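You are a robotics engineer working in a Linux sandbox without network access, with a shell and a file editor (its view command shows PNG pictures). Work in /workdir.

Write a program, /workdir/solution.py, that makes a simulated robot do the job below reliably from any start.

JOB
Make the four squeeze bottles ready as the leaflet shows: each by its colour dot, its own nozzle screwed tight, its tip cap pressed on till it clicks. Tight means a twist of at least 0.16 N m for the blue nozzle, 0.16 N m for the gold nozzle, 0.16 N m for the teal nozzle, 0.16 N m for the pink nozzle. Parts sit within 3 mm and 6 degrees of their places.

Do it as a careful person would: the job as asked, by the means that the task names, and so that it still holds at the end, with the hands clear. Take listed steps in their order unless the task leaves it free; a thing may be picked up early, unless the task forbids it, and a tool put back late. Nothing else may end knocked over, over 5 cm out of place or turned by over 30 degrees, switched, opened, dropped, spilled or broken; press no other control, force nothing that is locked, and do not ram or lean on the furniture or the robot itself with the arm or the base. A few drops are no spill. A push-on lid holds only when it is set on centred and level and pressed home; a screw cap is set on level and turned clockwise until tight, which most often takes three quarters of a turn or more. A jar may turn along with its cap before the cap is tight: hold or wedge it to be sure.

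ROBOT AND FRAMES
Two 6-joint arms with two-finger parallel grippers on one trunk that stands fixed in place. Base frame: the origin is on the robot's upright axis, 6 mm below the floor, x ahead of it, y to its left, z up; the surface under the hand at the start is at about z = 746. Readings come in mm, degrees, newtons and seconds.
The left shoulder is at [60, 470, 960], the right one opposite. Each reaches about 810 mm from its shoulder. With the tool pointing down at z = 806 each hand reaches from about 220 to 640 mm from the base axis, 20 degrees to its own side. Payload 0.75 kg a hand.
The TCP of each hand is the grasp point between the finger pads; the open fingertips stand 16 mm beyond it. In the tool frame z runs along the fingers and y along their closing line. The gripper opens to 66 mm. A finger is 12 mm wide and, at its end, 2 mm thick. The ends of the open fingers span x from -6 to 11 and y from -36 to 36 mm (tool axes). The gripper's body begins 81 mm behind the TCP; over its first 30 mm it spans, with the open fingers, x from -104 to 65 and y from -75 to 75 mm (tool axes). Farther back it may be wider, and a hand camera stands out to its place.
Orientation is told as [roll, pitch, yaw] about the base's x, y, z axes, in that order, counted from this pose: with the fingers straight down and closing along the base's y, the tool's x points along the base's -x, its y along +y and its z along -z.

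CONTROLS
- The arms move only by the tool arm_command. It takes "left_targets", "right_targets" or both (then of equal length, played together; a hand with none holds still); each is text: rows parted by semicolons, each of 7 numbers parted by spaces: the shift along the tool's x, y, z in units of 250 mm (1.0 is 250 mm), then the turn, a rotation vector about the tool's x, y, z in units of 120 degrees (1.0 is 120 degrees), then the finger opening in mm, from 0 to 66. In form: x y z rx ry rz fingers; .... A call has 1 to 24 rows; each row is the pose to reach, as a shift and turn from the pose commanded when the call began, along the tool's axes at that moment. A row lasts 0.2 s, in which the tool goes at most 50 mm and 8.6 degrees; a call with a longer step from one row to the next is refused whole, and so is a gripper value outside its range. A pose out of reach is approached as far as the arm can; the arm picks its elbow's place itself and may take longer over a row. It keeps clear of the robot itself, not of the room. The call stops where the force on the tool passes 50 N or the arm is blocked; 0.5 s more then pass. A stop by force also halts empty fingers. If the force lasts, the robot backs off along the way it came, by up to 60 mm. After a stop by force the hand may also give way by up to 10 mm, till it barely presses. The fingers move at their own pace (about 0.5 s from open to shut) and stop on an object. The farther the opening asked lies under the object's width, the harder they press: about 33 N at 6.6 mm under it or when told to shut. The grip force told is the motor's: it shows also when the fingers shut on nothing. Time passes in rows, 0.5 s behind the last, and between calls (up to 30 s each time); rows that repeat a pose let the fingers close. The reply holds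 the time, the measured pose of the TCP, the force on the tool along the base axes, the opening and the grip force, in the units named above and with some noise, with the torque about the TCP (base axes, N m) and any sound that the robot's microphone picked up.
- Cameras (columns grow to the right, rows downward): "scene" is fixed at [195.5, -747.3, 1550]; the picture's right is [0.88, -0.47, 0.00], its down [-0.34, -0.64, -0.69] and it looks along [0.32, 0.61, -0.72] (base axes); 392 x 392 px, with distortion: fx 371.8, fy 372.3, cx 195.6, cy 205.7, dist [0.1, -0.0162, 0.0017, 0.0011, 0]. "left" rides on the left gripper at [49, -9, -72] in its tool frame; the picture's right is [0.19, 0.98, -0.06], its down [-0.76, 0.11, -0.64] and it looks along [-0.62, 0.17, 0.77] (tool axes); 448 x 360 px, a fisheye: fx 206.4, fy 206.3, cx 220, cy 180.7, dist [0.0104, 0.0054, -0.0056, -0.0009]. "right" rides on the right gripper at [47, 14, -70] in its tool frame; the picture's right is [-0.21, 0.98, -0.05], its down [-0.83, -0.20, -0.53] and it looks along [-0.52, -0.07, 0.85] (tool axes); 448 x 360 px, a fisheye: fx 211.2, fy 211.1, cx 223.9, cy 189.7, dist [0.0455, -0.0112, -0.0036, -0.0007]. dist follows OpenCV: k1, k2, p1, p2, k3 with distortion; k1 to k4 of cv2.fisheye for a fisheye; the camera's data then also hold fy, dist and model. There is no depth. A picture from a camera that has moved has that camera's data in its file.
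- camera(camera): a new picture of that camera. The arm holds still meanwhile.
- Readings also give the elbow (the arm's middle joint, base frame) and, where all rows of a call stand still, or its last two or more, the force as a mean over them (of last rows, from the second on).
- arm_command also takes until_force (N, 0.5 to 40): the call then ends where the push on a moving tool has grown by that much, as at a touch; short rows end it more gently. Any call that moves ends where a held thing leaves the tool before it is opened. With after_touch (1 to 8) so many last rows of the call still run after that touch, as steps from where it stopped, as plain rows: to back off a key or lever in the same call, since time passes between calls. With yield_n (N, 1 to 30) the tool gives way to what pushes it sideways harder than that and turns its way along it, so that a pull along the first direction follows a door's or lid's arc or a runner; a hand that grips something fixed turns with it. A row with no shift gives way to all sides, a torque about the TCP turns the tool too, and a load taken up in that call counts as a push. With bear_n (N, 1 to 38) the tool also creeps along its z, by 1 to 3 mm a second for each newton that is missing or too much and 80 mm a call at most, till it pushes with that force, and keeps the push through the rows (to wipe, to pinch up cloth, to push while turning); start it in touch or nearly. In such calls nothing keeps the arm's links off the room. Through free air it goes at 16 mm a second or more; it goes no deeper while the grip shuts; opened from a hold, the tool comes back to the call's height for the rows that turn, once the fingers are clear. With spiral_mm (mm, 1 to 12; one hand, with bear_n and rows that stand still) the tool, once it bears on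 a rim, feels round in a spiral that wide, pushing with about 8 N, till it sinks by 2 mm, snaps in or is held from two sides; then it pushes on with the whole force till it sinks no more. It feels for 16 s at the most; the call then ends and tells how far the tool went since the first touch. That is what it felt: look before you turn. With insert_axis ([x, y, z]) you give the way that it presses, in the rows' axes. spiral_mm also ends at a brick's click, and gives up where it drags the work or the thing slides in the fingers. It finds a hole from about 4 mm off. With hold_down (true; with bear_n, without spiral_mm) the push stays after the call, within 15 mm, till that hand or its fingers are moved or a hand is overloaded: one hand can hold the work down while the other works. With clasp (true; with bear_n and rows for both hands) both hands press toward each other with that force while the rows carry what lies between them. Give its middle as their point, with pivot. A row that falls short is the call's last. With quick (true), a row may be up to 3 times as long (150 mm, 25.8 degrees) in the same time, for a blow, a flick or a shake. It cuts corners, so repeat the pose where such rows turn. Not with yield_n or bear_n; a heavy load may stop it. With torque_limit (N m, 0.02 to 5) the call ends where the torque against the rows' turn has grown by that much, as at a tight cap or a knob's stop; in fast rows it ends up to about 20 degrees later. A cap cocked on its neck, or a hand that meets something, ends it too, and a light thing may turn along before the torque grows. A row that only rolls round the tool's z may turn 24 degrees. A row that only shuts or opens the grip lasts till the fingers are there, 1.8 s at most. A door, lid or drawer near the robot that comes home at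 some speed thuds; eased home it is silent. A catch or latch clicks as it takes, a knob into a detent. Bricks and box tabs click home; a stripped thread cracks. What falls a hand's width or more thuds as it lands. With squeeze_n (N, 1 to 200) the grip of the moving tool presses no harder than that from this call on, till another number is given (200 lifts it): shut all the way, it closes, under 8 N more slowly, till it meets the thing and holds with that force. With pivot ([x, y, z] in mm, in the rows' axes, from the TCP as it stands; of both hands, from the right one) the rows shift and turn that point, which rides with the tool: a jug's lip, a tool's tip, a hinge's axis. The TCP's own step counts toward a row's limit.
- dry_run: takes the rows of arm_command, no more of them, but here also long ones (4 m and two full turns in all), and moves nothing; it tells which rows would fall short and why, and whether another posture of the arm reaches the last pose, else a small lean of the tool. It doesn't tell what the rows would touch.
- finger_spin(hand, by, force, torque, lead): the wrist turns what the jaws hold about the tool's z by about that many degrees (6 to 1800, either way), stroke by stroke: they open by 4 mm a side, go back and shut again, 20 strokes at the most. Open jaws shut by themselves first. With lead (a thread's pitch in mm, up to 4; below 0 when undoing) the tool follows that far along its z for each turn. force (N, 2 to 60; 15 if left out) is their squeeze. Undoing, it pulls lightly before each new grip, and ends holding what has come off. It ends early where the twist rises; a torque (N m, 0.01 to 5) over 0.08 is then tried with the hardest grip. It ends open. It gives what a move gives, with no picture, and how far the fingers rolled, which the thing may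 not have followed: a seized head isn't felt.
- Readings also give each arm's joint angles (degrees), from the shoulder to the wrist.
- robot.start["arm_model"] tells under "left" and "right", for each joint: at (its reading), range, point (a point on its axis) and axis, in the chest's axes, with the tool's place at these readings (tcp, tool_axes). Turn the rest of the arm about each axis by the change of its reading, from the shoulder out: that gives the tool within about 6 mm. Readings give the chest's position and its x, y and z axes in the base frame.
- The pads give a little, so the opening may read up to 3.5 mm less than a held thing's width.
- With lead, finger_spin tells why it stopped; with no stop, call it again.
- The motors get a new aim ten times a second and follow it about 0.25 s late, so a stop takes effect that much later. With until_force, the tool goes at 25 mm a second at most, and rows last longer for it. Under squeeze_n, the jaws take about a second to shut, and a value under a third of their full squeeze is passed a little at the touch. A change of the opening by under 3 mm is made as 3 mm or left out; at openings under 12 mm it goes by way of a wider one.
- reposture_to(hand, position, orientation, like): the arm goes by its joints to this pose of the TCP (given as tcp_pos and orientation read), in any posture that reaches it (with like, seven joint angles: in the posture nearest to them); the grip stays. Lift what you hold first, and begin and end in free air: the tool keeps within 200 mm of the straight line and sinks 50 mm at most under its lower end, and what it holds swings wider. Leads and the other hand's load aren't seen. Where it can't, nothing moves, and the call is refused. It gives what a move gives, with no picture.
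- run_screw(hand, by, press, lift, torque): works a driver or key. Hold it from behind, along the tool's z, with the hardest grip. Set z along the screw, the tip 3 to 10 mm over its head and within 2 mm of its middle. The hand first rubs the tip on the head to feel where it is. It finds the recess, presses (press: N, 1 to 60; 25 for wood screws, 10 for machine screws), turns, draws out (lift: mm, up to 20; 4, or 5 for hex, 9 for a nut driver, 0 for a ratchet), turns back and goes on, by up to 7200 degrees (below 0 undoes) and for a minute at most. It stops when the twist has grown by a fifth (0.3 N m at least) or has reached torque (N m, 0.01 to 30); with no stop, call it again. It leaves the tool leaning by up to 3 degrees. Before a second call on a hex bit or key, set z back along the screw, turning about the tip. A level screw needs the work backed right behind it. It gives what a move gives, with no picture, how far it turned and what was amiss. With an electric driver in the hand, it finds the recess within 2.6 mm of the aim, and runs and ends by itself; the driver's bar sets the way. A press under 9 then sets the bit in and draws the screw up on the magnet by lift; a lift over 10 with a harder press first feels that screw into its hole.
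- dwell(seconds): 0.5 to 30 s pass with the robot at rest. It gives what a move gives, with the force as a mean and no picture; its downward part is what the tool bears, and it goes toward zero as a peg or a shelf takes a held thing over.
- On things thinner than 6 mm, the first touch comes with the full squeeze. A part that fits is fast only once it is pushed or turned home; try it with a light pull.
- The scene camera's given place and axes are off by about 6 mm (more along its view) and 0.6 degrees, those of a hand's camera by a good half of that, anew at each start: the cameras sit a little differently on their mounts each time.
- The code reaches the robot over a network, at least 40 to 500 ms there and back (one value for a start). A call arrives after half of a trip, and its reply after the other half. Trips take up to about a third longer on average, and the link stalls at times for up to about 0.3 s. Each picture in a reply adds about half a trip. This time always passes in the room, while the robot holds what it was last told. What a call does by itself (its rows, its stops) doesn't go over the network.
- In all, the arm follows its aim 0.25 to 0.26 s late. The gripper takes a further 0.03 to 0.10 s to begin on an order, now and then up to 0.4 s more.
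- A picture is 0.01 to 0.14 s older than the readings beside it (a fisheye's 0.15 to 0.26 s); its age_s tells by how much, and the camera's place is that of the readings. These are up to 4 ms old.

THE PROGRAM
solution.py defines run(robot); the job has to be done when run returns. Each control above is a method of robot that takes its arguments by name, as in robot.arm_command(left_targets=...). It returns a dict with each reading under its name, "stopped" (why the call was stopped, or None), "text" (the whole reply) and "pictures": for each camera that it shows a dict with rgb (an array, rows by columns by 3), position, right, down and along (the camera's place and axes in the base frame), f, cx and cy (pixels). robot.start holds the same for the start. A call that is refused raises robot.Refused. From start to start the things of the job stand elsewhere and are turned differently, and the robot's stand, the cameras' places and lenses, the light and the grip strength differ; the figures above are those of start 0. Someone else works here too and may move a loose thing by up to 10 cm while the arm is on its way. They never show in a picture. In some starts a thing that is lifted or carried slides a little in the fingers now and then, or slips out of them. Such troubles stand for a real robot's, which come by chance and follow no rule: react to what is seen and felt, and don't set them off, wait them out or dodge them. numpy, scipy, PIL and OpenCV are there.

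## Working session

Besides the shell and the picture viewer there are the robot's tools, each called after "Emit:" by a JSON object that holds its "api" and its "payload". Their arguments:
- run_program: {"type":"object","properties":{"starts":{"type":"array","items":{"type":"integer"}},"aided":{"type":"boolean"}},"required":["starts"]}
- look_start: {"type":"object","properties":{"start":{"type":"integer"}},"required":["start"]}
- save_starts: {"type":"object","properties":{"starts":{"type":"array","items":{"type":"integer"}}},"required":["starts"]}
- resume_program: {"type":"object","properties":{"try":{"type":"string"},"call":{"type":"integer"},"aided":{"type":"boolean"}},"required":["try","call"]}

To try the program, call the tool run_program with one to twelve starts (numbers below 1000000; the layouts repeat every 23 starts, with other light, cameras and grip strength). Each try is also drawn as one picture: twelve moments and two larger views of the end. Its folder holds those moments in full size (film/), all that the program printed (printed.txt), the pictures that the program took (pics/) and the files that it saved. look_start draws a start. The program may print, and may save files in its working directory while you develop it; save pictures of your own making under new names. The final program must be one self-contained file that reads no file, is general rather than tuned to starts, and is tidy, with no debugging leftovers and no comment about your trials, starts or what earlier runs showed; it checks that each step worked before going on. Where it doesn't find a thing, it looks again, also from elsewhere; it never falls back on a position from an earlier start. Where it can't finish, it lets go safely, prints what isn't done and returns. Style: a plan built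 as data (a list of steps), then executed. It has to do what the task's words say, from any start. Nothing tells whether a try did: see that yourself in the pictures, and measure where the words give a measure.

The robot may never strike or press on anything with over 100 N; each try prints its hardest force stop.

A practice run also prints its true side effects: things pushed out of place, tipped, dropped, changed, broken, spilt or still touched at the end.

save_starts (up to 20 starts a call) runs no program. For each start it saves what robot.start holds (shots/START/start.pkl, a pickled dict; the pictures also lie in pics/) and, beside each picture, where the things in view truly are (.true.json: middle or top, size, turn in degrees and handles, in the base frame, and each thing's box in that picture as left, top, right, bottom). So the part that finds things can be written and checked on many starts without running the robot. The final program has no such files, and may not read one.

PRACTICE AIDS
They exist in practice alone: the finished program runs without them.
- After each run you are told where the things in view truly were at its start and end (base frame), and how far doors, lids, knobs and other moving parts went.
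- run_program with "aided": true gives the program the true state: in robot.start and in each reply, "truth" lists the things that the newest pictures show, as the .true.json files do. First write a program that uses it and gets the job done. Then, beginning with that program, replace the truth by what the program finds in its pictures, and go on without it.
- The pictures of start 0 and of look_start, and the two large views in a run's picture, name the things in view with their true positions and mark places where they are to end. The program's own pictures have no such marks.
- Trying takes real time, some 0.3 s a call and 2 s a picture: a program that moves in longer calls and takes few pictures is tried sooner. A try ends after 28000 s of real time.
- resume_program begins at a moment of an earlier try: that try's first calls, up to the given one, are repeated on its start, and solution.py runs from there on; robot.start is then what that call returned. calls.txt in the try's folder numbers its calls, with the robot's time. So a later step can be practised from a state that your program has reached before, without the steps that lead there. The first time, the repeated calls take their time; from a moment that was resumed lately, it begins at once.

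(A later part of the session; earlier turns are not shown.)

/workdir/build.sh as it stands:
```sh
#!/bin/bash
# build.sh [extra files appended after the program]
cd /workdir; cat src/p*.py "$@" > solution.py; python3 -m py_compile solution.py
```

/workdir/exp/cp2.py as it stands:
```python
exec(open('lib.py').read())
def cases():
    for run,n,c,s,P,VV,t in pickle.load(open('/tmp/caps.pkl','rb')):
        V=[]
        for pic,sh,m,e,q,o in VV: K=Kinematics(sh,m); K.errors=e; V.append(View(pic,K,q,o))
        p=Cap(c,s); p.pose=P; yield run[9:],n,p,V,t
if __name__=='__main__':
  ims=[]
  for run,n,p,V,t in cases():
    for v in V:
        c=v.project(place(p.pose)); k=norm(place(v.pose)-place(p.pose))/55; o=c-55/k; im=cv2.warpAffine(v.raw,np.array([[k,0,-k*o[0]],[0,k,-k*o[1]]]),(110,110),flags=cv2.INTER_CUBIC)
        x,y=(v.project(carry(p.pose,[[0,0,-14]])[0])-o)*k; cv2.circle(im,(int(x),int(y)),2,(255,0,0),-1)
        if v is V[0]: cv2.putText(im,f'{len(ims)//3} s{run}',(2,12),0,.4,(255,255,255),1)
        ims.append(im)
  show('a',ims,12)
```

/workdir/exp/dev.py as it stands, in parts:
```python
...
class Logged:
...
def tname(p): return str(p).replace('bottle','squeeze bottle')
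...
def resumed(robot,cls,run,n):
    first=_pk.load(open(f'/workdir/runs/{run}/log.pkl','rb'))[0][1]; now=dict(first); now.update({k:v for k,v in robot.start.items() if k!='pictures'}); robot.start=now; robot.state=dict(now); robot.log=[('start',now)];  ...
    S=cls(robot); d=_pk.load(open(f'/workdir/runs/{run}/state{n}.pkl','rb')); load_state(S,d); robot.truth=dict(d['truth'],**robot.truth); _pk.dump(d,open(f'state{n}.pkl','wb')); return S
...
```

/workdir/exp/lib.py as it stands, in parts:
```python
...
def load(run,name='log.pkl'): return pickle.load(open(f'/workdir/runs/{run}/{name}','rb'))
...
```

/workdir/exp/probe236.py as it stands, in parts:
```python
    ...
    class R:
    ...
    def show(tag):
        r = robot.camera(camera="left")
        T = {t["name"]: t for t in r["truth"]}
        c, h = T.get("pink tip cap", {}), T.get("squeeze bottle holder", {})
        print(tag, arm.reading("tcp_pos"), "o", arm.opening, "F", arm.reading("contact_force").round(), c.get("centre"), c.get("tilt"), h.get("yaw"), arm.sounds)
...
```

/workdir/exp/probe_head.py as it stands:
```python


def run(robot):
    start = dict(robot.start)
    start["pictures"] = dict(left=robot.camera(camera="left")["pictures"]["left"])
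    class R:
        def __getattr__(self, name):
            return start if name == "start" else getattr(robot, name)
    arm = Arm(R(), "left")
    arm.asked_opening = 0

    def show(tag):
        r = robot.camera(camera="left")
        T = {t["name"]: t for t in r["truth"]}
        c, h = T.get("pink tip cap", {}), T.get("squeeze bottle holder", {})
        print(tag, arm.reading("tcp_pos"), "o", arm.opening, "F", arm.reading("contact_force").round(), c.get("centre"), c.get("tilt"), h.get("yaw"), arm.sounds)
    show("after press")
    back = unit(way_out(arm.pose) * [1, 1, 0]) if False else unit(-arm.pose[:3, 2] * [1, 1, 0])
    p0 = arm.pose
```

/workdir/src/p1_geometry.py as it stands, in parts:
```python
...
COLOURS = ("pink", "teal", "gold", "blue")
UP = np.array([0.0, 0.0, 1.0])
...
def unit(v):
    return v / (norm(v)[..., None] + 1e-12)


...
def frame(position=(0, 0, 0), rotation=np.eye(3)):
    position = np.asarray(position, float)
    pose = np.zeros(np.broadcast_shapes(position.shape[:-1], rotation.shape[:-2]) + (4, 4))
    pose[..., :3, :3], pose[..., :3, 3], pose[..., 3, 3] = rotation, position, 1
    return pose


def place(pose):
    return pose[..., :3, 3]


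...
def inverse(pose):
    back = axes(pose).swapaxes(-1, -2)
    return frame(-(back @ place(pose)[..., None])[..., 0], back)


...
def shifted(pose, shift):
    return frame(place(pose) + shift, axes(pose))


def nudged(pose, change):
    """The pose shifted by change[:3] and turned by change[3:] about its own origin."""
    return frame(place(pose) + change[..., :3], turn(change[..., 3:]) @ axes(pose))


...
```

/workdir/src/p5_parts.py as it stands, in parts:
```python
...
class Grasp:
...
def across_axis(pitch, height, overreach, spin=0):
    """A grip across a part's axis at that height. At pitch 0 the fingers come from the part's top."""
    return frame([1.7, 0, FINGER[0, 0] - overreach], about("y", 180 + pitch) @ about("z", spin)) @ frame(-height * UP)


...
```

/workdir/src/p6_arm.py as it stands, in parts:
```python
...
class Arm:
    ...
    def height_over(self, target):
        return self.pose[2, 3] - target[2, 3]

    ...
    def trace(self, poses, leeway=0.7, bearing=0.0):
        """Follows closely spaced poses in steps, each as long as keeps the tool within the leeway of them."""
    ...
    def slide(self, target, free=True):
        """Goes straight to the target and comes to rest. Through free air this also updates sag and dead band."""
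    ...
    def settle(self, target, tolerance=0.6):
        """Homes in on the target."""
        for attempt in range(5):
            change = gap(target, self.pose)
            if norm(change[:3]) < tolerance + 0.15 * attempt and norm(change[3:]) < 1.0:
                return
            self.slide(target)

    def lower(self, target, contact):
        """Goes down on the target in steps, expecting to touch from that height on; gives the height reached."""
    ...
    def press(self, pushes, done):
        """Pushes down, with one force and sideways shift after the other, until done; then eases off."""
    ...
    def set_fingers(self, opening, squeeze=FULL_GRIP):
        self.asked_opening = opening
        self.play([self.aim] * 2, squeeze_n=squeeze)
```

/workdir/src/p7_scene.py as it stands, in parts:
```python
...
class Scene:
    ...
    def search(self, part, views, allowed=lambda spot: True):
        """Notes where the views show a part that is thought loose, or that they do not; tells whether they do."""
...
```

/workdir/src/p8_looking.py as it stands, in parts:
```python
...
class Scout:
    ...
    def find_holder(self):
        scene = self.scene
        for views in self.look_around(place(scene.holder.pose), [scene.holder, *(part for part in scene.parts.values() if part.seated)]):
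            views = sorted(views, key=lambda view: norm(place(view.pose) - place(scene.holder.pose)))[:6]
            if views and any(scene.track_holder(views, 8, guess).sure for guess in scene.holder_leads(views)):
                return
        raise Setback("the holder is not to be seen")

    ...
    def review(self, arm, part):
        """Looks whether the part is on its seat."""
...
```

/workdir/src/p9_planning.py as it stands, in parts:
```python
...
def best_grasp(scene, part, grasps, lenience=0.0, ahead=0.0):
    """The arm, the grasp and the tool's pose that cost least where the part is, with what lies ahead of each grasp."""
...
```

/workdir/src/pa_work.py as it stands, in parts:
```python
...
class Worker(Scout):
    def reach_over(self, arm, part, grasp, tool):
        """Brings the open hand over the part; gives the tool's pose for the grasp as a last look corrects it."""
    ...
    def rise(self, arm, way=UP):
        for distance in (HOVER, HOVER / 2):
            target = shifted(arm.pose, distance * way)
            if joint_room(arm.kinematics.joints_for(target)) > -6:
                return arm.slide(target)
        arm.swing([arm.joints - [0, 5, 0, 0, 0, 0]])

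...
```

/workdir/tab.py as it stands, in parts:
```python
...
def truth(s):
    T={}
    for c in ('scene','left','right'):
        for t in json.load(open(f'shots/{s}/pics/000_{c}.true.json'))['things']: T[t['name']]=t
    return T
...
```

```bash
cd /workdir && ./build.sh && cat exp/dev.py exp/hook.py; head -30 exp/cp3.py; ls runs | sed 's/_start.*//' | uniq -c | tail -22 | tr '\n' ' '
```

```text
import pickle as _pk, time as _time, traceback as _tb, sys as _sys
np.set_printoptions(precision=2,suppress=True,linewidth=200)
class Logged:
    def __init__(s,r): s._r=r; s.start=r.start; s.Refused=r.Refused; s.state=dict(r.start); s.log=[('start',r.start)]; s.n=0; s.truth={t['name']:t for t in r.start.get('truth',[])}; s.moves=[]
    def __getattr__(s,k):
        if k.startswith('__'): raise AttributeError(k)
        f=getattr(s._r,k)
        def g(**kw):
            try: r=f(**kw)
            except s.Refused as e: print('[%d] REFUSED'%s.n,k,str(e)[:150]); raise
            s.n+=1; s.state.update(r); s.truth.update({t['name']:t for t in r.get('truth',[])})
            if k=='camera': s.log.append((_sys._getframe(2).f_code.co_name,dict(s.state,n=s.n)))
            else: s.moves.append((s.n,k,kw,dict({a:b for a,b in r.items() if a not in('truth','pictures')},tr={t['name']:(*t['centre'],t['tilt'],t['yaw']) for t in r.get('truth',[])})))
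            return r
        return g
    def save(s): _pk.dump(s.log,open('log.pkl','wb')); _pk.dump(s.moves,open('moves.pkl','wb'))
def tname(p): return str(p).replace('bottle','squeeze bottle')
def gauge(robot,sc): return place(sc.holder.pose)-robot.truth['squeeze bottle holder']['centre']-[0,0,20*sc.holder.shape.scale]
def terr(robot,sc,p,pose=None):
    pose=p.pose if pose is None else pose
    if pose is None: return 'NONE'
    t=robot.truth.get(tname(p))
    if t is None: return '?'
    return '%s l%.0f/%d'%(np.round(carry(pose,[[0,0,(p.foot+p.top)/2]])[0]-gauge(robot,sc)-t['centre']).astype(int),lean(pose),t['tilt'])
def dump_state(S):
    sc=S.scene; K=[a.kinematics for a in S.arms]
    return _pk.loads(_pk.dumps(dict(arms=[dict({k:v for k,v in vars(a).items() if k not in('robot','kinematics','load','reply')},errors=a.kinematics.errors,mount=a.kinematics.camera_mount,load=a.load and str(a.load)) for a in S.arms],
      holder=(sc.holder.pose,sc.holder.shape.scale,[(K.index(x[0]),)+x[1:] for x in sc.holder.sightings]),leaflet=sc.leaflet and (sc.leaflet.pose,sc.leaflet.half),relief=sc.relief.astype(np.uint8),flat=np.minimum(sc.flat,255).astype(np.uint8),
      parts={str(p):{k:v for k,v in vars(p).items() if k not in('shape','grasps','body','turning_grasps','pressing_grasps')} for p in sc.parts.values()},extra={k:v for k,v in vars(sc).items() if k in('dots','sides')})))
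def load_state(S,d):
    sc=S.scene; K=[a.kinematics for a in S.arms]; sc.holder.pose=d['holder'][0]; sc.holder.shape=HolderShape(d['holder'][1]); sc.holder.sightings=[(K[x[0]],)+x[1:] for x in d['holder'][2]]
    sc.leaflet=d['leaflet'] and Block(*d['leaflet']); sc.relief=d['relief']*1.; sc.flat=d['flat']*1.; sc.dots=('blue','gold','teal','pink'); vars(sc).update(d['extra'])
    sc.parts={(k,c):k(c,d['holder'][1]) for k in (Bottle,Nozzle,Cap) for c in COLOURS}; N={str(p):p for p in sc.parts.values()}
    for n,p in N.items(): vars(p).update(d['parts'][n])
    ys=[p.pose[1,3] for p in N.values() if p.pose is not None and p.pose[0,3]>350]
    if 'sides' not in d['extra']: sc.sides=np.array([min(-450,min(ys)-130),max(450,max(ys)+130)])
    for a,x in zip(S.arms,d['arms']):
        x=dict(x); a.kinematics.errors=x.pop('errors'); a.kinematics.camera_mount=x.pop('mount'); a.load=N.get(x.pop('load')); vars(a).update(x); a.aim=a.joints if a.aim is None else a.aim
def resumed(robot,cls,run,n):
    first=_pk.load(open(f'/workdir/runs/{run}/log.pkl','rb'))[0][1]; now=dict(first); now.update({k:v for k,v in robot.start.items() if k!='pictures'}); robot.start=now; robot.state=dict(now); robot.log=[('start',now)]; robot.n=n
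    S=cls(robot); d=_pk.load(open(f'/workdir/runs/{run}/state{n}.pkl','rb')); load_state(S,d); robot.truth=dict(d['truth'],**robot.truth); _pk.dump(d,open(f'state{n}.pkl','wb')); return S
def checkpoint(robot,S,folder='.'): _pk.dump(dict(dump_state(S),truth=robot.truth),open(f'{folder}/state{robot.n}.pkl','wb'))
_R=[None,None]; _T0=_time.time()
def _say(*a): print('[%d %ds]'%(_R[0].n,_time.time()-_T0),*a,flush=True)
def _short(x):
    if isinstance(x,Arm): return x.side[0].upper()
    if isinstance(x,Part): return str(x)
    if isinstance(x,Grasp): return 'pitch%d/w%d'%(round(wrap(np.degrees(np.arctan2(x.grip[0,2],x.grip[2,2]))-180)),x.width)
    if isinstance(x,np.ndarray) and x.shape==(4,4): return '%s t%d'%(place(x).round().astype(int),180-lean(x))
    if isinstance(x,(bool,np.bool_,float,int)): return '%.3g'%x
    if isinstance(x,tuple): return '('+' '.join(map(_short,x))+')'
    return ''
def _trace(cls,name,before=True,after=None):
    f=getattr(cls,name)
    def g(s,*a,**k):
        if before: _say(name,*map(_short,a))
        r=f(s,*a,**k)
        if after: _say('  ',name,'->',_short(r),after(s,*a))
        return r
    setattr(cls,name,g)
_fit=fit_shape
def fit_shape(shape,pose,views,*a,**k):
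    f=_fit(shape,pose,views,*a,**k); who=_sys._getframe(1).f_code.co_name
    if who=='fit_holder' and _sys._getframe(3).f_code.co_name=='<genexpr>' and not f.sure: who=''
    if who=='<genexpr>': who=_sys._getframe(2).f_code.co_name; who=who if who in('release','came_along') else ''
    if who in('release','came_along','check_grip','reach_over','fit_stack','review','fit_holder'): _say('     fit',who,'q%.2f/%d'%(f.quality,f.tried),gap(f.pose,pose).round(1)); _R[0].fits.append((_R[0].n,who,[(_px(shape,pose,v),_px(shape,f.pose,v),v.n) for v in views]))
    return f
def _px(shape,pose,v): return v.project(carry(pose,shape.outline(carry(inverse(pose),[place(v.pose)])[0])[0])).astype(np.float32)
_look=Arm.look
def _look2(s): v=_look(s); v.n=_R[0].n; _R[0].log[-1]=(_sys._getframe(1).f_code.co_name,_R[0].log[-1][1]); return v
Arm.look=_look2
def _te(s,p): return terr(_R[0],s.scene,p) if 'squeeze bottle holder' in _R[0].truth else (p.pose is not None and _short(p.pose))
for _n in('mount','tighten','pick_up','put_down','set_in_place','find','find_holder','recover'): _trace(Worker,_n)
_trace(Worker,'inspect',False,lambda s,p:_te(s,p)); _trace(Worker,'review',False,lambda s,a,p:(_te(s,p),p.fast,int(p.turned),p.seated and gap(p.pose,s.scene.seat(p))[:3].round(1)))
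_trace(Worker,'check_grip',False,lambda s,a:(_te(s,a.load),place(a.grip).round(1)))
_trace(Worker,'close_on',False,lambda s,a,p,g,t,q:'w%.1f %s'%(a.opening-g.width,gap(a.pose,t).round(1)))
_trace(Worker,'survey',False,lambda s:(s.scene.dots,[_te(s,p) for p in s.scene.parts.values()]))
_trace(Arm,'lower',False,lambda s,t,c:gap(s.pose,t).round(1)); _trace(Arm,'press',False,lambda s,*a:s.sounds)
_take=Arm.take_reply
def _take2(s,r):
    if r.get('heard'): _say('     HEARD',r['heard'],r[s.side+'_contact_force'])
    _take(s,r)
Arm.take_reply=_take2
_tw=Stroke.twist; _TW=[]
def _tw2(s,n): t=_tw(s,n); _TW.append('%d:%d%s'%(s.angle,100*t,'!'*(n>1))); return t
Stroke.twist=_tw2
def _twl(s,*a):
    t=_R[0].truth; o=' '.join(_TW)+' turned %d'%s.nozzle.turned; _TW.clear(); c=s.nozzle.colour
    if 'squeeze bottle holder' in t: o+=' true %d holder %s %.1f'%(t[c+' nozzle']['yaw']-t[c+' squeeze bottle']['yaw'],np.round(t['squeeze bottle holder']['centre'][:2],1),t['squeeze bottle holder']['yaw'])
    return o
_trace(Stroke,'run_down',False,_twl); _trace(Stroke,'wrench',False,_twl); _trace(Stroke,'rehearse',False,lambda s:(_short(s.arm),_short(s.grasp),s.span,' '.join('%d'%(100*t) for a,t in s.idle)))
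_attempt=attempt
def attempt(robot,action,*a):
    if _R[1].scene.parts: checkpoint(robot,_R[1])
    n=robot.n; ok=_attempt(robot,action,*a); robot.fails+=not ok
    robot.acts+=robot.n>n
    if robot.fails>=MAXFAIL or robot.acts>=MAXACTS or _time.time()-_T0>MAXTIME: raise SystemError('enough')
    return ok
_run,_Worker=run,Worker
def run(robot):
    robot=Logged(robot); robot.fits=[]; robot.fails=robot.acts=0; _R[0]=robot; _init=Worker.__init__
    if FROM: W=resumed(robot,Worker,*FROM); Worker.survey=lambda s:any(a.load for a in s.arms) and any(attempt(robot,s.recover) for _ in range(3))
    else: W=Worker(robot)
    _R[1]=W; Worker.__init__=lambda s,r:vars(s).update(vars(W))
    import io,contextlib; out=io.StringIO()
    try:
        with contextlib.redirect_stdout(out): _run(robot)
    except SystemError: pass
    except Exception as e: out.write(''.join('['+l+'\n' for l in _tb.format_exc().split('\n'))+'CRASH %r\n'%e)
    finally:
        open('trace.txt','w').write(out.getvalue()); robot.save(); _pk.dump(robot.fits,open('fits.pkl','wb'))
        print('\n'.join(l[:110] for l in out.getvalue().split('\n') if l and l[0]!='[')[-700:]); _say('cpu %d'%_time.process_time())
_ph=Worker.push_home; _SKIP=[1]
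def _ph2(s,a,p,t):
    if isinstance(p,Cap) and a.load and _SKIP[0] and TESTCLICK: _SKIP[0]=0; p.fast=a.clicked; return
    _ph(s,a,p,t)
Worker.push_home=_ph2; TESTCLICK=False
_trace(Worker,'click')
exec(open('cp2.py').read().replace("__name__=='__main__'","0"))
def hole(p,P,V):
    ring=about('z',np.arange(0,360,30))[...,0]; o=[]
    for v in V:
        c=unit(place(v.pose)-place(P))@P[:3,2]
        if abs(c)>.3:
            e=np.sign(c)*p.top*UP; a,b=(np.median(sample(v.rgb,v.project(carry(P,e+r*p.scale*ring))).max(1)) for r in(1.8,5.2)); o.append('%+.1f:%.2f'%(c,a/b))
    return o
for i,(run,n,p,V,t) in enumerate(cases()):
    F=[fit_shape(p.shape,P,V,[3,3,3,8,8,8],(4,3,2,1.5)) for P in(p.pose,p.pose@frame(rotation=about('x',180)))]
    print(i,'%.2f %.2f'%(F[0].quality,F[1].quality),*hole(p,F[0].pose,V))
     12 038       1 039       1 040       1 041       1 042      12 043      10 044      12 045       1 046       1 047       1 048      12 049      12 050       5 051      12 052       1 053       1 054      12 055      12 056       1 057       1 058       1 059 
```

```bash
cd /workdir && cat > exp/ck.py <<'E'
import glob,re
for f in sorted(glob.glob('/workdir/runs/0[45]*/trace.txt')):
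    L=open(f).read().split('\n'); cur=None; o=[]; pitch=''
    last=0
    for l in L:
        m=re.match(r'\[(\d+) ',l)
        if not m: continue
        n=int(m[1])
        if ' pick_up ' in l: pitch=re.search(r'pitch(-?\d+)',l)[1]
        if ' set_in_place ' in l: cur='g'+pitch if 'cap' in l else None
        if ' click ' in l and 'HEARD' not in l: cur='TIP'
        if ' lower ' in l: last=n
        if ' press ' in l and cur:
            k=(n-last-2)//2
            o.append('%s:%d%s'%(cur,2+4*k,'+' if 'snap' in l or 'click' in l else '-'))
    if o: print(f.split('/')[3],*o)
E
python3 exp/ck.py
```

```text
043_start12 TIP:6+
043_start14 TIP:38-
043_start17 TIP:38-
043_start7 TIP:6+
043_start8 TIP:10+
043_start9 TIP:38-
044_start0 TIP:10+
044_start10 TIP:38+
044_start11 TIP:6+
044_start13 TIP:18+
044_start15 TIP:6+
044_start22 TIP:6+
044_start3 TIP:18+
044_start5 TIP:18+
044_start6 TIP:10+
045_start47 TIP:38+ TIP:26+ TIP:18+ TIP:26+
045_start48 TIP:18+
045_start50 TIP:10+
045_start52 TIP:10+
045_start53 TIP:10+
045_start54 TIP:18+
045_start55 TIP:30+
045_start58 TIP:34+
045_start60 TIP:10+
045_start62 TIP:14+
045_start63 TIP:14+
045_start66 TIP:10+
048_start55 TIP:26+
049_start72 TIP:62-
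049_start84 TIP:30+ TIP:38+
052_start105 TIP:26+ TIP:42+ TIP:38+
054_start105 TIP:42+ TIP:50+ TIP:42+ TIP:26+
055_start111 TIP:22+ TIP:38+ TIP:18+
055_start126 TIP:38+
055_start128 TIP:22+ TIP:42+ TIP:42+ TIP:34+
055_start133 TIP:38+ TIP:26+
```

```bash
cd /workdir && sed -n 1,126p src/p1_geometry.py | grep -n -A4 "^def \(nudged\|shifted\|gap\|about\|frame\|tool_axes\)" | grep -v '^--'; grep -n -B1 -A12 "^FINGER" src/p*.py | head -50; cat src/p9_planning.py
```

```text
52:def about(axis, angle):
53-    """The rotation about the axis "x", "y" or "z"."""
54-    k = "xyz".index(axis)
55-    i, j = (k + 1) % 3, (k + 2) % 3
56-    angle = np.radians(angle)
65:def frame(position=(0, 0, 0), rotation=np.eye(3)):
66-    position = np.asarray(position, float)
67-    pose = np.zeros(np.broadcast_shapes(position.shape[:-1], rotation.shape[:-2]) + (4, 4))
68-    pose[..., :3, :3], pose[..., :3, 3], pose[..., 3, 3] = rotation, position, 1
69-    return pose
90:def shifted(pose, shift):
91-    return frame(place(pose) + shift, axes(pose))
92-
93-
94:def nudged(pose, change):
95-    """The pose shifted by change[:3] and turned by change[3:] about its own origin."""
96-    return frame(place(pose) + change[..., :3], turn(change[..., 3:]) @ axes(pose))
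97-
98-
99:def gap(pose, other):
100-    """The nudge that takes other to pose."""
101-    return np.concatenate([place(pose) - place(other), turn_vector(axes(pose) @ axes(other).swapaxes(-1, -2))], -1)
102-
103-
117:def tool_axes(azimuth, tilt, roll=0):
118-    """The tool pointing down, rolled about itself, then with its fingers swung towards the azimuth."""
119-    return about("z", azimuth) @ about("y", np.negative(tilt)) @ about("z", roll) @ about("y", 180)
120-
121-
src/p3_views.py-5-# Cross sections of a finger: tool z, its span in x, and its span in y outward from the pad's tip.
src/p3_views.py:6:FINGER = np.array([[16, -3, 6.5, 0, 1.5], [-30, -22, 16, 3.5, 23], [-42, -29, 26, 4.5, 27], [-76, -27, 22, 6, 28]])
src/p3_views.py:7:FINGER_LEVELS = (16, 11, 5, -2, -10, -20, -30, -42, -53, -64, -76)
src/p3_views.py-8-
src/p3_views.py-9-
src/p3_views.py-10-def finger_rings(opening, side, levels):
src/p3_views.py-11-    """Points round a finger at each of the levels along the tool's z."""
src/p3_views.py-12-    sections = np.stack([np.interp(levels, FINGER[::-1, 0], column) for column in FINGER[::-1].T], -1)
src/p3_views.py-13-    return np.array([grid(np.linspace(x0, x1, 4), side * (opening / 2 + np.array([y0, y1])), [z]) for z, x0, x1, y0, y1 in sections])
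src/p3_views.py-14-
src/p3_views.py-15-
src/p3_views.py-16-def camera_pose(picture):
src/p3_views.py-17-    rotation = np.array([picture["right"], picture["down"], picture["along"]], float).T
src/p3_views.py-18-    return frame(picture["position"], turn(turn_vector(rotation)))
src/p3_views.py-19-
# ------------------------------------------------------------------------------------------------
# Choosing hands, grasps and the places where a part is put down on its way
# ------------------------------------------------------------------------------------------------

HOVER = 45.0
REGRASP_COST = 8.0


def way_out(tool):
    """Upward, as nearly as the fingers can slide along what is between them."""
    closing = tool[..., :3, 1]
    return unit(UP - closing * closing[..., 2:])


def cheapest(costs):
    return np.unravel_index(np.argmin(costs), np.shape(costs))


def rate_grasps(scene, arm, part, pose, grasps, lenience=0.0):
    """For each grasp and each turn about the part's axis: the cost of holding it there, and the tool's pose."""
    tools = part.alike(pose) @ inverse(np.array([grasp.grip for grasp in grasps]))[:, None]
    costs = np.full(tools.shape[:2], np.inf)
    openings = np.array([grasp.opening for grasp in grasps])
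    height = part.floor(pose) - scene.table
    floor_error = 0 if scene.holder_block().distance(place(pose) - height * UP) < part.top / 2 else wrap(height, BOARD)
    for opening in set(openings):
        rows, columns = np.nonzero((openings == opening)[:, None] & (lean(tools) > 98 - lenience))
        tool = tools[rows, columns]
        q, above = arm.kinematics.joints_for(np.stack([tool, shifted(tool, HOVER * way_out(tool))]))
        slack = np.minimum(joint_room(q), joint_room(above)) + min(lenience, 3)
        good = (slack > 1) & (np.abs(q - above).max(-1) < 40)
        if good.any():
            room = scene.clearance(arm, q[good], opening, [part], floor_error) + lenience
            costs[rows[good], columns[good]] = np.where(room > 1.5, 30 / np.clip(room, 1, 8) + 40 / (np.minimum(slack[good], 30) + 4), np.inf)
    return costs + 20 * np.abs(tools[..., 2, 1]) + [[grasp.cost] for grasp in grasps], tools


def best_grasp(scene, part, grasps, lenience=0.0, ahead=0.0):
    """The arm, the grasp and the tool's pose that cost least where the part is, with what lies ahead of each grasp."""
    costs, tools = zip(*(rate_grasps(scene, arm, part, part.pose, grasps, lenience) for arm in scene.arms))
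    costs = np.add(costs, np.expand_dims(ahead, -1))
    if costs.min() == np.inf:
        raise Setback(f"there is no way to handle the {part}")
    hand, grasp, spin = cheapest(costs)
    return scene.arms[hand], grasps[grasp], tools[hand][grasp, spin]


def resting_poses(scene, part):
    """Poses on free, even spots: between the arms, and in easy reach of each."""
    spots = grid(range(240, 620, 12), range(-480, 481, 12), [0])
    spots[:, 2] = scene.ground(spots)
    room = np.min([block.distance(spots + 10 * UP) for block in scene.blocks([part])], 0)
    merit = np.minimum(room, 90) + 10 * np.minimum(scene.flat[scene.cells(spots)], part.top + 14)
    attitudes = np.vstack([grid([0] if part.round else [0, 30, 60], [0]), grid(range(0, 360, 60), [90])])
    rotations = about("z", attitudes[:, 0]) @ about("y", attitudes[:, 1])
    return [pose for wanted in ([320, 0], [400, 230], [400, -230])
            for pose in part.resting(spots[np.argmax(merit - 0.3 * norm(spots[:, :2] - wanted))], rotations)]


class Itinerary:
    """The cheapest way for a part to its seat: in one grasp, or put down and taken anew at stops on the way."""

    def __init__(self, scene, part):
        self.scene, self.part = scene, part
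        for self.lenience in (0, 2, 4.5):
            self.stops = [scene.seat(part)]
            self.ahead = np.zeros(1)       # the cost from each stop on
            self.in_hand = self.rate(self.stops[0]) + [grasp.fitting_cost for grasp in part.grasps]
            taking = self.rate(part.pose)
            if (taking + self.in_hand).min() > 36:
                self.add_stops(resting_poses(scene, part))
            if (taking + self.in_hand).min() < np.inf:
                break

    def rate(self, pose):
        return np.array([rate_grasps(self.scene, arm, self.part, pose, self.part.grasps, self.lenience)[0].min(1) for arm in self.scene.arms])

    def add_stops(self, poses):
        costs = np.array([self.rate(pose) for pose in poses])
        for _ in range(4):
            ahead = REGRASP_COST + lean(np.array(poses)) / 30 + (costs + self.in_hand).min((1, 2))
            self.in_hand = np.minimum(self.in_hand, (costs + ahead[:, None, None]).min(0))
        self.stops, self.ahead = self.stops + poses, np.r_[self.ahead, ahead]

    def how_to_take(self):
        return best_grasp(self.scene, self.part, self.part.grasps, self.lenience, self.in_hand)

    def where_to(self, arm, width):
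        """For the grip that the arm has really got: whether it can go on to the seat, and the tool's pose at the next stop."""
        for lenience in (0, 4):
            costs, tools = zip(*(rate_grasps(self.scene, arm, self.part, stop, [Grasp(arm.grip, width)], 2 + lenience) for stop in self.stops))
            costs = np.array(costs)[:, 0] + self.ahead[:, None]
            if costs.min() < np.inf:
                stop, spin = cheapest(costs)
                return stop == 0, tools[stop][0, spin]
            if len(self.stops) == 1:
                self.add_stops(resting_poses(self.scene, self.part))
            self.ahead[1:] = np.minimum(self.ahead[1:], 500)
        raise Setback(f"there is no place to put the {self.part}")


class Stroke:
    """The best arc along which a hand can turn a seated nozzle clockwise, again and again."""

    # N m. The job asks for 0.16; tight is a hard stop, or a lasting twist at which the fingers slip.
    SNUG, TIGHT, HARD_STOP = 0.11, 0.22, 0.36

    def __init__(self, scene, nozzle):
        grasps, options = nozzle.turning_grasps, []
        for arm in scene.arms:
            costs, tools = rate_grasps(scene, arm, nozzle, shifted(scene.seat(nozzle), (nozzle.sunk - nozzle.THREAD) * UP), grasps)
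            q = arm.kinematics.joints_for(tools)
            pace = np.nan_to_num(np.abs(q - np.roll(q, 1, 1)).max(-1), nan=999)
            steps = np.where(pace < 35, np.maximum(costs, np.roll(costs, 1, 1)) + pace / 10, np.inf) + (180 - lean(tools)) / 15
            worst = steps
            for count in range(2, 15):
                worst = np.maximum(worst, np.roll(steps, count - 1, 1))
                options.append((worst.min() + 70 / count, arm, grasps[cheapest(worst)[0]], tools[cheapest(worst)], 10 * count))
        cost, self.arm, self.grasp, self.tool, self.span = min(options, key=lambda option: option[0])
        if cost == np.inf:
            raise Setback(f"there is no room to turn the {nozzle}")
        self.nozzle, self.angle, self.idle = nozzle, 0, None

    def pose(self, angle, push=0.0):
        """The tool's pose that far into the stroke. It follows the thread, and aims lower by the push."""
        height = self.nozzle.grip_height + (self.span - angle) / 360 * self.nozzle.LEAD - push
        return self.tool @ self.grasp.grip @ frame(np.multiply.outer(height, UP), about("z", np.negative(angle))) @ inverse(self.grasp.grip)

    def move_to(self, angle, push=0.0, bearing=0.0, leeway=0.8):
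        self.arm.trace(self.pose(np.linspace(self.angle, angle, int(abs(angle - self.angle) / 3) + 2), push), leeway, bearing)
        self.angle = angle

    def go_back(self):
        self.move_to(0, leeway=1.8)
        self.arm.rest()

    def rehearse(self):
        """Goes through the stroke with open fingers, to learn what the joints' friction reads as."""
        self.idle = []
        for angle in np.linspace(0, self.span, max(self.span // 12, 5) + 1)[1:]:
            self.move_to(angle)
            self.idle.append((angle, self.arm.twist(3 if angle < 40 else 1)))
        self.go_back()

    def twist(self, samples):
        angles, idle = np.transpose(self.idle)
        return self.arm.twist(samples) - np.average(idle, weights=np.exp(-((angles - self.angle) / 12) ** 2))

    def advance(self, step, end, push, bearing):
        """Turns the held nozzle, pausing after each step."""
        for angle in np.linspace(0, end, int(np.ceil(end / step)) + 1)[1:]:
            self.nozzle.turned += angle - self.angle
            self.move_to(angle, push, bearing)
            yield

    def run_down(self):
        """A light stroke; tells whether the nozzle has come snug."""
        step = 35 if self.nozzle.turned + self.span < 0.75 * self.nozzle.TURNS else 12
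        return any(self.twist(1) > self.SNUG - 0.02 and self.twist(4) > self.SNUG for _ in self.advance(step, self.span, 1, 0))

    def wrench(self):
        """A short stroke that bears down, so that the holder does not turn along; tells whether the nozzle is tight."""
        twists, tight = [], False
        for _ in self.advance(2.5, min(self.span, 45), 2, 9):
            twists.append(self.twist(3))
            tight = twists[-1] > self.HARD_STOP or np.sum(twists[-8:]) / 8 > self.TIGHT
            if tight:
                break
        self.arm.ease_off()
        return tight
```

```bash
cd /workdir && cat exp/probe_head.py - > exp/probe236.py <<'E'
    p1 = shifted(p0, 3 * UP)
    tip = frame([-3, 0, 14])
    def pivot(v):
        return nudged(p1 @ tip, np.r_[0, 0, 0, v]) @ inverse(tip)
    arm.slide(p1, free=False)
    for name, v in (("pitch+", 20 * p0[:3, 1]), ("pitch-", -20 * p0[:3, 1]), ("yaw+", 20 * UP), ("yaw-", -20 * UP), ("roll+", 20 * back), ("roll-", -20 * back)):
        try:
            arm.slide(pivot(v), free=False)
        except Setback as e:
            print(name, e)
        show(name)
        arm.slide(p1, free=False)
        arm.set_fingers(15)
        show("  open")
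        arm.set_fingers(0, 8)
E
./build.sh exp/probe236.py
```

```text
(no output)
```

Emit:
{"api": "resume_program", "payload": {"try": "056_start236", "call": 2439, "aided": true}}

```text
start 236: the program ran to its end; ended at 2994 s after 80 calls; force stops 0; side effects: the hand isn't clear of sq tip pink; picture: runs/060_start236/film.png
truly, at the start (base frame, mm): squeeze bottle holder middle [517.0, 30.0, 752.0], turned -12.0 degrees; blue squeeze bottle middle [486.0, 241.0, 789.0], turned -40.0 degrees; gold squeeze bottle middle [456.0, 361.0, 789.0], turned -173.0 degrees; teal squeeze bottle middle [579.0, 353.0, 789.0], turned -155.0 degrees; pink squeeze bottle middle [555.0, 223.0, 789.0], turned 38.0 degrees; blue nozzle middle [511.0, -377.0, 756.0], turned -98.0 degrees; gold nozzle middle [627.0, -201.0, 743.0], turned 45.0 degrees; teal nozzle middle [626.0, -359.0, 756.0], turned 122.0 degrees; pink nozzle middle [605.0, -429.0, 756.0], turned -148.0 degrees; blue tip cap middle [401.0, -292.0, 739.0], turned 52.0 degrees; gold tip cap middle [363.0, -351.0, 739.0], turned -77.0 degrees; teal tip cap middle [443.0, -197.0, 739.0], turned -44.0 degrees; pink tip cap middle [415.0, -400.0, 739.0], turned -33.0 degrees; nozzle board middle [611.0, -356.0, 737.0], turned -109.0 degrees
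truly, at the end (base frame, mm): squeeze bottle holder middle [521.0, 27.0, 752.0], turned -13.0 degrees; blue squeeze bottle middle [430.0, 56.0, 791.0], turned 164.0 degrees; gold squeeze bottle middle [492.0, 42.0, 791.0], turned 77.0 degrees; teal squeeze bottle middle [553.0, 27.0, 791.0], turned -106.0 degrees; pink squeeze bottle middle [615.0, 12.0, 791.0], turned 167.0 degrees; blue nozzle middle [430.0, 56.0, 846.0], turned -140.0 degrees; gold nozzle middle [492.0, 42.0, 846.0], turned 75.0 degrees; teal nozzle middle [553.0, 27.0, 846.0], turned -160.0 degrees; pink nozzle middle [615.0, 12.0, 846.0], turned 176.0 degrees; blue tip cap middle [401.0, -292.0, 739.0], turned 52.0 degrees; gold tip cap middle [363.0, -351.0, 739.0], turned -77.0 degrees; teal tip cap middle [443.0, -197.0, 739.0], turned -44.0 degrees; pink tip cap middle [615.0, 12.0, 864.0], turned -101.0 degrees; bottle rack leaflet middle [825.0, -7.0, 871.0], turned -90.0 degrees; bottle board middle [557.0, 268.0, 737.0], turned -85.0 degrees; nozzle board middle [611.0, -356.0, 737.0], turned -109.0 degrees
after press [603.9  20.3 883.4] o 0.0 F [-3.  3.  0.] [613.0, 13.0, 865.0] 2 -13.0 
pitch+ [598.8  17.5 887.9] o 0.0 F [ 1. -2. 10.] [613.0, 10.0, 873.0] 2 -13.0 
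  open [605.   21.7 884.7] o 14.8 F [-5.  4.  2.] [612.0, 7.0, 865.0] 4 -13.0 
pitch- the left arm cannot reach there
pitch- [605.3  22.2 883.8] o 0.4 F [-12.  12.  -1.] [615.0, 14.0, 864.0] 1 -13.0 
  open [603.8  20.4 885.2] o 15.2 F [ 12. -12.  -5.] [611.0, 5.0, 865.0] 5 -13.0 
yaw+ [603.   16.8 884.2] o 0.0 F [-12.  15.   0.] [614.0, 12.0, 864.0] 0 -13.0 
  open [604.2  20.9 885.2] o 14.8 F [ 10. -10.  -5.] [611.0, 6.0, 865.0] 4 -13.0 
yaw- [605.3  23.3 883.4] o 0.4 F [ 10. -11.  -5.] [611.0, 12.0, 865.0] 2 -13.0 
  open [604.2  20.7 885.2] o 15.2 F [-2.  4.  1.] [611.0, 5.0, 865.0] 5 -13.0 
roll+ [605.   23.8 886.1] o 0.0 F [ 11. -12.  -4.] [614.0, 13.0, 864.0] 0 -13.0 
  open [604.5  20.2 887.1] o 14.8 F [-7. 10.  2.] [613.0, 5.0, 865.0] 4 -13.0 
roll- [602.7  16.4 887.2] o 0.0 F [-9. 11.  1.] [614.0, 12.0, 864.0] 0 -13.0 
  open [603.8  20.9 886.8] o 14.8 F [ 13. -14.  -3.] [615.0, 12.0, 864.0] 0 -13.0
```

```bash
cd /workdir && ./build.sh && cat > exp/ck.py <<'E'
import glob,re,pickle,numpy as np,sys
from scipy.spatial.transform import Rotation as Ro
for f in sorted(glob.glob('/workdir/runs/%s*/trace.txt'%sys.argv[1])):
    L=open(f).read().split('\n'); cur=None; o=[]; pitch=''; iscap=False
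    last=0; M=None
    for l in L:
        m=re.match(r'\[(\d+) ',l)
        if not m: continue
        n=int(m[1])
        if ' pick_up ' in l: pitch=re.search(r'pitch(-?\d+)',l)[1]; iscap='cap' in l
        if ' set_in_place ' in l: cur='g' if iscap else None
        if ' click ' in l and 'HEARD' not in l: cur='T'
        if ' lower ' in l: last=n
        if ' press ' in l and cur:
            k=(n-last-2)//2
            if M is None: M={x[0]:x for x in pickle.load(open(f.replace('trace.txt','moves.pkl'),'rb'))}
            x=M[n]; h=x[2].get('hand','left'); R=Ro.from_euler('xyz',x[3][h+'_orientation'],degrees=True).as_matrix()
            o.append('%s%d:%d%s'%(cur,np.degrees(np.arccos(R[2,2]))*np.sign(-R[2,0]),2+4*k,'+' if 'snap' in l or 'click' in l else '-'))
    if any(x[0]=='T' for x in o): print(f.split('/')[3],*o)
E
python3 exp/ck.py '04[5-9]'; python3 exp/ck.py 05
```

```text
045_start47 T-33:38+ g-69:34- T20:26+ g-69:54- T-5:18+ g-24:30- T-5:26+
045_start48 T-32:18+ g-69:18+ g-79:14+ g-51:14+
045_start50 T47:10+ g-37:6+ g-17:6+ g-16:6+
045_start52 T50:10+ g-51:14+ g-49:6+ g-49:14+
045_start53 T-31:10+ g-51:18+ g-50:10+ g-48:18+
045_start54 T-29:18+ g-60:6+ g-48:10+ g-51:10+
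045_start55 T-48:30+ g-69:14+ g-38:18+ g58:26+
045_start58 T-41:34+ g-48:18+ g-51:10+ g-51:26+
045_start60 T-39:10+ g80:18+ g-50:14+ g-50:10+
045_start62 T-40:14+ g-50:10+ g-69:22+ g-78:22+
045_start63 T-40:14+ g-51:18+ g-47:22+ g-47:14+
045_start66 T49:10+ g-50:10+ g-48:14+ g-51:10+
048_start55 T-49:26+
049_start72 g-51:26+ g-51:26+ g-70:62- T-11:62-
049_start84 g-72:30+ g-51:26- T-28:30+ g-47:30- T-10:38+ g-47:26+
052_start105 g-47:26- T-42:26+ g-51:26- T-29:42+ T-9:38+
054_start105 T-41:42+ g-46:26- T-42:50+ g-51:26- T-30:42+ T-9:26+
055_start111 g-49:26- T-49:22+ g-70:26- T-39:38+ g-70:30+ g-37:26- T-18:18+
055_start126 g78:26- T-41:38+ g70:14+ g-69:10+ g-49:26+
055_start128 g-47:34- T-41:22+ g-47:22- T-43:42+ g-51:26- T-29:42+ g-51:26- T-18:34+
055_start133 g-50:14+ g-49:26- T-8:38+ g-60:18+ g-49:30- T2:26+
```

```bash
cd /workdir && ls runs/055_start128/ | grep state | sed 's/state//; s/.pkl//' | sort -n | tail -3; tail -3 runs/055_start128/trace.txt | cut -c1-200; N=$(ls runs/055_start128/ | grep state | sed 's/state//; s/.pkl//' | sort -n | tail -1); cat > exp/probe_tip.py <<E


def run(robot):
    robot = Logged(robot)
    W = resumed(robot, Worker, "055_start128", $N)
    rng = np.random.default_rng(SEED)
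    T0 = _time.time()
    def where(cap):
        return np.array(robot.truth[tname(cap)]["centre"]), robot.truth[tname(cap)]["tilt"]
    for rep in range(REPS):
      for colour in COLOURS:
        cap = W.scene.parts[Cap, colour]
        out = []
        for pitch, grasp in variants(cap):
            if _time.time() - T0 > 2400: break
            try:
                arm, grasp, tool = best_grasp(W.scene, cap, [grasp])
            except Setback:
                continue
            try:
                tool = shifted(W.reach_over(arm, cap, grasp, tool), rng.normal(size=3) * [0.8, 0.8, 0])
            except Setback as e:
                out.append("moved"); W.find_holder(); W.review(arm, cap); continue
            arm.set_fingers(0)
            arm.settle(shifted(tool, 9 * UP))
            h0 = arm.lower(tool, 3)
            arm.press([(f, 0) for f in FORCES], lambda: arm.height_over(tool) < -7)
            h1 = arm.height_over(tool)
            arm.slide(shifted(arm.pose, 4 * UP), free=False)
            p1 = arm.pose
            def clings():
                arm.set_fingers(0, 8); a = where(cap)[0]
                arm.set_fingers(15); b = where(cap)[0]
                return abs((b - a) @ p1[:3, 1]) > 4
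            tag = ""
            if clings():
                tag = "CLING"
                across = unit(np.cross(p1[:3, 1], UP)); tip = frame(place(grasp.grip @ frame(cap.top * UP)))
                for v in (20, -20, 25, -25, 30, -30):
                    arm.set_fingers(0, 8)
                    try: arm.slide(nudged(p1 @ tip, np.r_[0, 0, 0, v * across]) @ inverse(tip), free=False)
                    except Setback: tag += "x"
                    arm.slide(p1, free=False)
                    tag += "%+d" % v
                    if not clings(): break
                else:
                    print(colour, *out, pitch, "STUCK"); return
            out.append("%s%s:%.0f/%.0f%s" % (arm.side[0], pitch, h0, h1, tag))
            arm.set_fingers(30)
            W.rise(arm)
        print(colour, *out)
E
cat > exp/cfg_tip.py <<'E'
SEED, REPS, FORCES = 0, 2, (10, 18, 26, 30, 34)
def variants(cap):
    return [(p, Grasp(shifted(across_axis(p, cap.top, 0), [4.8 * np.sign(p), 0, 0]), 0, 0, spare=0)) for p in range(-70, 71, 10)]
E
./build.sh exp/dev.py exp/probe_tip.py exp/cfg_tip.py
```

```text
2790
2874
2936
[2936 3921s]      fit review q0.92/64 [ 1.   0.1  0.6 -0.  -0.   0. ]
[2936 3921s]    review -> 1 ('[ 0 -1  0] l0/0', True, 0, array([0., 0., 0.]))
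All four bottles are ready.
```

Emit:
{"api": "resume_program", "payload": {"try": "055_start128", "call": 2936, "aided": true}}

```text
start 128: the program ran to its end; ended at 7700 s after 2390 calls; force stops 0; side effects: none; picture: runs/061_start128/film.png
truly, at the start (base frame, mm): squeeze bottle holder middle [521.0, -8.0, 756.0], turned -26.0 degrees; blue squeeze bottle middle [597.0, 197.0, 792.0], turned 145.0 degrees; gold squeeze bottle middle [390.0, 392.0, 792.0], turned -122.0 degrees; teal squeeze bottle middle [414.0, 173.0, 792.0], turned -24.0 degrees; pink squeeze bottle middle [523.0, 294.0, 792.0], turned -49.0 degrees; blue nozzle middle [668.0, -382.0, 760.0], turned -75.0 degrees; gold nozzle middle [531.0, -311.0, 760.0], turned 60.0 degrees; teal nozzle middle [624.0, -443.0, 760.0], turned 42.0 degrees; pink nozzle middle [669.0, -239.0, 760.0], turned 151.0 degrees; blue tip cap middle [480.0, -368.0, 752.0], turned -176.0 degrees; gold tip cap middle [423.0, -388.0, 752.0], turned 140.0 degrees; teal tip cap middle [360.0, -247.0, 744.0], turned 16.0 degrees; pink tip cap middle [433.0, -448.0, 752.0], turned 153.0 degrees; nozzle board middle [563.0, -332.0, 742.0], turned -91.0 degrees; bottle board middle [487.0, 286.0, 742.0], turned -95.0 degrees
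truly, at the end (base frame, mm): squeeze bottle holder middle [520.0, -10.0, 756.0], turned -27.0 degrees; blue squeeze bottle middle [441.0, 38.0, 795.0], turned 153.0 degrees; gold squeeze bottle middle [496.0, 12.0, 795.0], turned 153.0 degrees; teal squeeze bottle middle [550.0, -17.0, 795.0], turned 63.0 degrees; pink squeeze bottle middle [606.0, -45.0, 795.0], turned 64.0 degrees; blue nozzle middle [441.0, 38.0, 848.0], turned 137.0 degrees; gold nozzle middle [496.0, 12.0, 848.0], turned 120.0 degrees; teal nozzle middle [550.0, -17.0, 848.0], turned 111.0 degrees; pink nozzle middle [606.0, -45.0, 848.0], turned 114.0 degrees; blue tip cap middle [441.0, 38.0, 866.0], turned -70.0 degrees; gold tip cap middle [496.0, 12.0, 866.0], turned -86.0 degrees; teal tip cap middle [550.0, -17.0, 866.0], turned -164.0 degrees; pink tip cap middle [606.0, -45.0, 866.0], turned -150.0 degrees; bottle board middle [487.0, 286.0, 742.0], turned -95.0 degrees; bottle rack leaflet middle [826.0, 5.0, 875.0], turned -90.0 degrees; nozzle board middle [563.0, -332.0, 742.0], turned -91.0 degrees
pink r-70:1/-0 r-60:1/-0 r-50:1/-0 r-40:1/-0 r40:1/-3 r50:2/2 r60:2/2 r70:2/2
teal r-70:0/0 r-60:-0/-0 r-50:0/-0 r-40:1/0 r-30:0/0 r30:2/2 r40:2/1 r50:5/2 r60:2/2 r70:2/-30
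gold l-70:0/-0 l-60:0/-0 l-50:0/0 l-40:0/0 l-30:0/0 l-20:1/0 l20:1/1 l30:2/2 l40:2/1 l50:2/2 l60:3/2 l70:3/2
blue l-70:-0/-0 l-60:-0/-0 l-50:0/-0 l-40:1/-0 l-30:0/-0 l-20:0/-0 l-10:0/-0 l10:1/1 l20:1/1 l30:2/2 l40:2/2 l50:2/1 l60:3/-58 l70:2/2
pink r-70:1/-0 r-60:1/-0 r-50:2/0 r-40:0/0 r40:1/1 r50:2/2 r60:2/2 r70:2/2
teal r-70:0/-0 r-60:0/0 r-50:1/-0 r-40:1/1 r-30:0/0 r30:1/2 r40:2/2 r50:2/2 r60:2/2 r70:2/2
gold l-70:0/-0 l-60:0/0
blue
```

```bash
cd /workdir && ./build.sh && grep -n -A8 " click " runs/045_start55/trace.txt | head -14 | cut -c1-200; python3 - <<'E'
import pickle,re,numpy as np
L=open('/workdir/runs/045_start55/trace.txt').read()
n=int(re.search(r'\[(\d+) \d+s\] click (\w+)',L)[1]); c=re.search(r'\[(\d+) \d+s\] click (\w+)',L)[2]
for m in pickle.load(open('/workdir/runs/045_start55/moves.pkl','rb')):
    if n+8<m[0]<n+50 and m[1]!='reposture_to':
        r=m[3]
        for h in('left','right'):
            if r.get(h+'_tcp_pos',[0,0,2000])[2]<960: print(m[0],m[1][:3],h[0],r[h+'_tcp_pos'],r[h+'_grip_width'],r[h+'_contact_force'],r['tr'].get(c+' tip cap'),r.get('heard') or '')
E
```

```text
663:[2575 2567s] click pink tip cap
664-[2582 2574s]      fit fit_holder q0.73/452 [ 0.7 -0.5  1.1 -0.2 -0.1 -0.2]
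665-[2582 2574s]      fit fit_stack q0.61/101 [ 0.4  0.9  1.3 -0.  -0.  -0. ]
666-[2597 2583s]    lower -> 2.84 [-0.2  0.7  2.8  0.2 -0.3  0.2]
667-[2611 2602s]      HEARD snap [11.6, 8.6, 34.7]
668-[2613 2606s]    press ->  snap
669-[2626 2618s]      fit fit_holder q0.46/726 [ 0.2  0.3  0.1 -0.1 -0.2  0. ]
670-[2626 2618s]      fit review q0.04/98 [ 0.2 -0.2  2.3  0.   0.   0. ]
671-[2626 2618s]    review -> 0 ('NONE', True, 0, False)
--
737:[2913 2924s] click teal tip cap
738-[2913 2924s] mount gold tip cap
739-[2925 2936s]    inspect ->  [ 1 -1  1] l90/90
740-[2925 2938s] pick_up R gold tip cap pitch50/w12 [ 319 -287  758] t40
2585 dwe r [580.2, -5.9, 910.5] 0.0 [2.1, 1.5, 3.3] (588.0, -4.0, 878.0, 0, -133.0) 
2587 dwe r [580.3, -6.7, 908.1] 0.0 [-15.1, -10.3, 0.0] (588.0, -4.0, 878.0, 0, -133.0) 
2589 dwe r [581.0, -6.2, 909.2] 0.0 [15.5, 10.9, -3.1] (588.0, -4.0, 878.0, 0, -133.0) 
2591 dwe r [579.9, -6.5, 909.7] 0.0 [9.6, 6.2, -4.3] (588.0, -4.0, 878.0, 0, -133.0) 
2593 dwe r [580.1, -6.8, 904.4] 0.0 [-6.0, -3.9, 1.1] (588.0, -4.0, 878.0, 0, -133.0) 
2595 dwe r [580.2, -6.3, 903.4] 0.0 [2.9, 2.4, 2.9] (588.0, -4.0, 878.0, 0, -133.0) 
2597 dwe r [580.2, -5.9, 903.0] 0.0 [0.0, -0.1, 5.0] (588.0, -4.0, 878.0, 0, -133.0) 
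2598 arm r [580.2, -5.9, 903.0] 0.0 [0.5, 0.5, 4.2] (588.0, -4.0, 878.0, 0, -133.0) 
2600 dwe r [579.4, -5.4, 902.5] 0.0 [6.8, 3.8, 10.7] (588.0, -4.0, 878.0, 1, -133.0) 
2602 dwe r [580.0, -6.1, 902.0] 0.0 [5.9, 4.0, 15.8] (588.0, -4.0, 877.0, 4, -133.0) 
2604 dwe r [579.9, -6.3, 901.6] 0.0 [6.4, 4.0, 18.6] (588.0, -5.0, 877.0, 6, -133.0) 
2606 dwe r [579.8, -6.2, 901.5] 0.0 [11.2, 7.1, 24.6] (588.0, -5.0, 877.0, 6, -133.0) 
2608 dwe r [579.6, -6.2, 901.3] 0.0 [9.3, 5.6, 25.9] (588.0, -4.0, 877.0, 6, -133.0) 
2610 dwe r [579.6, -6.3, 901.3] 0.0 [9.4, 6.1, 30.8] (588.0, -4.0, 877.0, 6, -133.0) 
2612 dwe r [574.3, -3.7, 897.7] 0.0 [-3.3, -1.5, 32.6] (587.0, -5.0, 876.0, 5, -132.0) 
2615 dwe r [574.6, -4.1, 939.0] 0.0 [-0.5, -0.5, -6.8] (586.0, -6.0, 917.0, 3, -139.0) 
2616 arm r [575.4, -4.1, 943.8] 65.9 [0.5, -0.1, -5.6] (739.0, 24.0, 752.0, 99, -59.0) 
2618 arm r [588.6, -61.6, 911.2] 65.9 [13.9, 9.0, -3.1] (739.0, 24.0, 752.0, 99, -59.0) 
2619 dwe r [588.7, -61.6, 911.3] 65.9 [14.9, 8.5, -2.2] (739.0, 24.0, 752.0, 99, -59.0) 
2622 arm r [519.7, -73.0, 829.0] 65.9 [2.3, 1.2, 3.6] (739.0, 24.0, 752.0, 99, -59.0) 
2624 arm r [505.5, -30.7, 882.5] 65.9 [2.3, 1.8, 0.4] (739.0, 24.0, 752.0, 99, -59.0) 
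```

```bash
cd /workdir && python3 - <<'E'
s=open('exp/probe_tip.py').read()
s=s.replace("for colour in COLOURS:","for colour in WHICH:").replace("[0.8, 0.8, 0]","NOISE").replace("> 2400","> 3300")
s=s.replace("h1 = arm.height_over(tool)","h1 = arm.height_over(tool); d = place(arm.pose) - place(tool); fw = d @ unit(tool[:3, 2] * [1, 1, 0]); sd = d @ tool[:3, 1]")
s=s.replace('''"%s%s:%.0f/%.0f%s" % (arm.side[0], pitch, h0, h1, tag)''','''"%s%s:%.1f/%.0f(%.0f,%.0f)%s" % (arm.side[0], pitch, h0, h1, fw, sd, tag)''')
s=s.replace("arm.settle(shifted(tool, 9 * UP))\n            h0 = arm.lower(tool, 3)","arm.settle(shifted(tool, 9 * UP))\n            h0 = arm.lower(shifted(tool, -4 * UP), 7) - 4")
s=s.replace("< -7)","< -9)")
s=s.replace("print(colour, *out)","print(colour, *out); open('res.txt', 'a').write(' '.join(out) + chr(10))")
open('exp/probe_tip.py','w').write(s)
E
cat > exp/cfg_tip.py <<'E'
SEED, REPS, FORCES, WHICH, NOISE = 0, 1, (14, 26, 34), ("blue", "pink"), 0
def variants(cap):
    out = []
    for p in (-70, -60, -50, -40, -20, 20, 40, 60) if cap.colour == "blue" else (-70, -60, -50):
        for o in (0, 3, 6, 10, -3):
            if o > 3 and abs(p) < 45: continue
            g = shifted(across_axis(p, cap.top, 0), [6.9 if p > 0 else -4.8, 0, 0])
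            forward = unit(UP - g[:3, 2] * g[2, 2])
            out.append(("%d@%d" % (p, o), Grasp(shifted(g, -o * forward), 0, 0, spare=0)))
    return out
E
./build.sh exp/dev.py exp/probe_tip.py exp/cfg_tip.py
```

```text
(no output)
```

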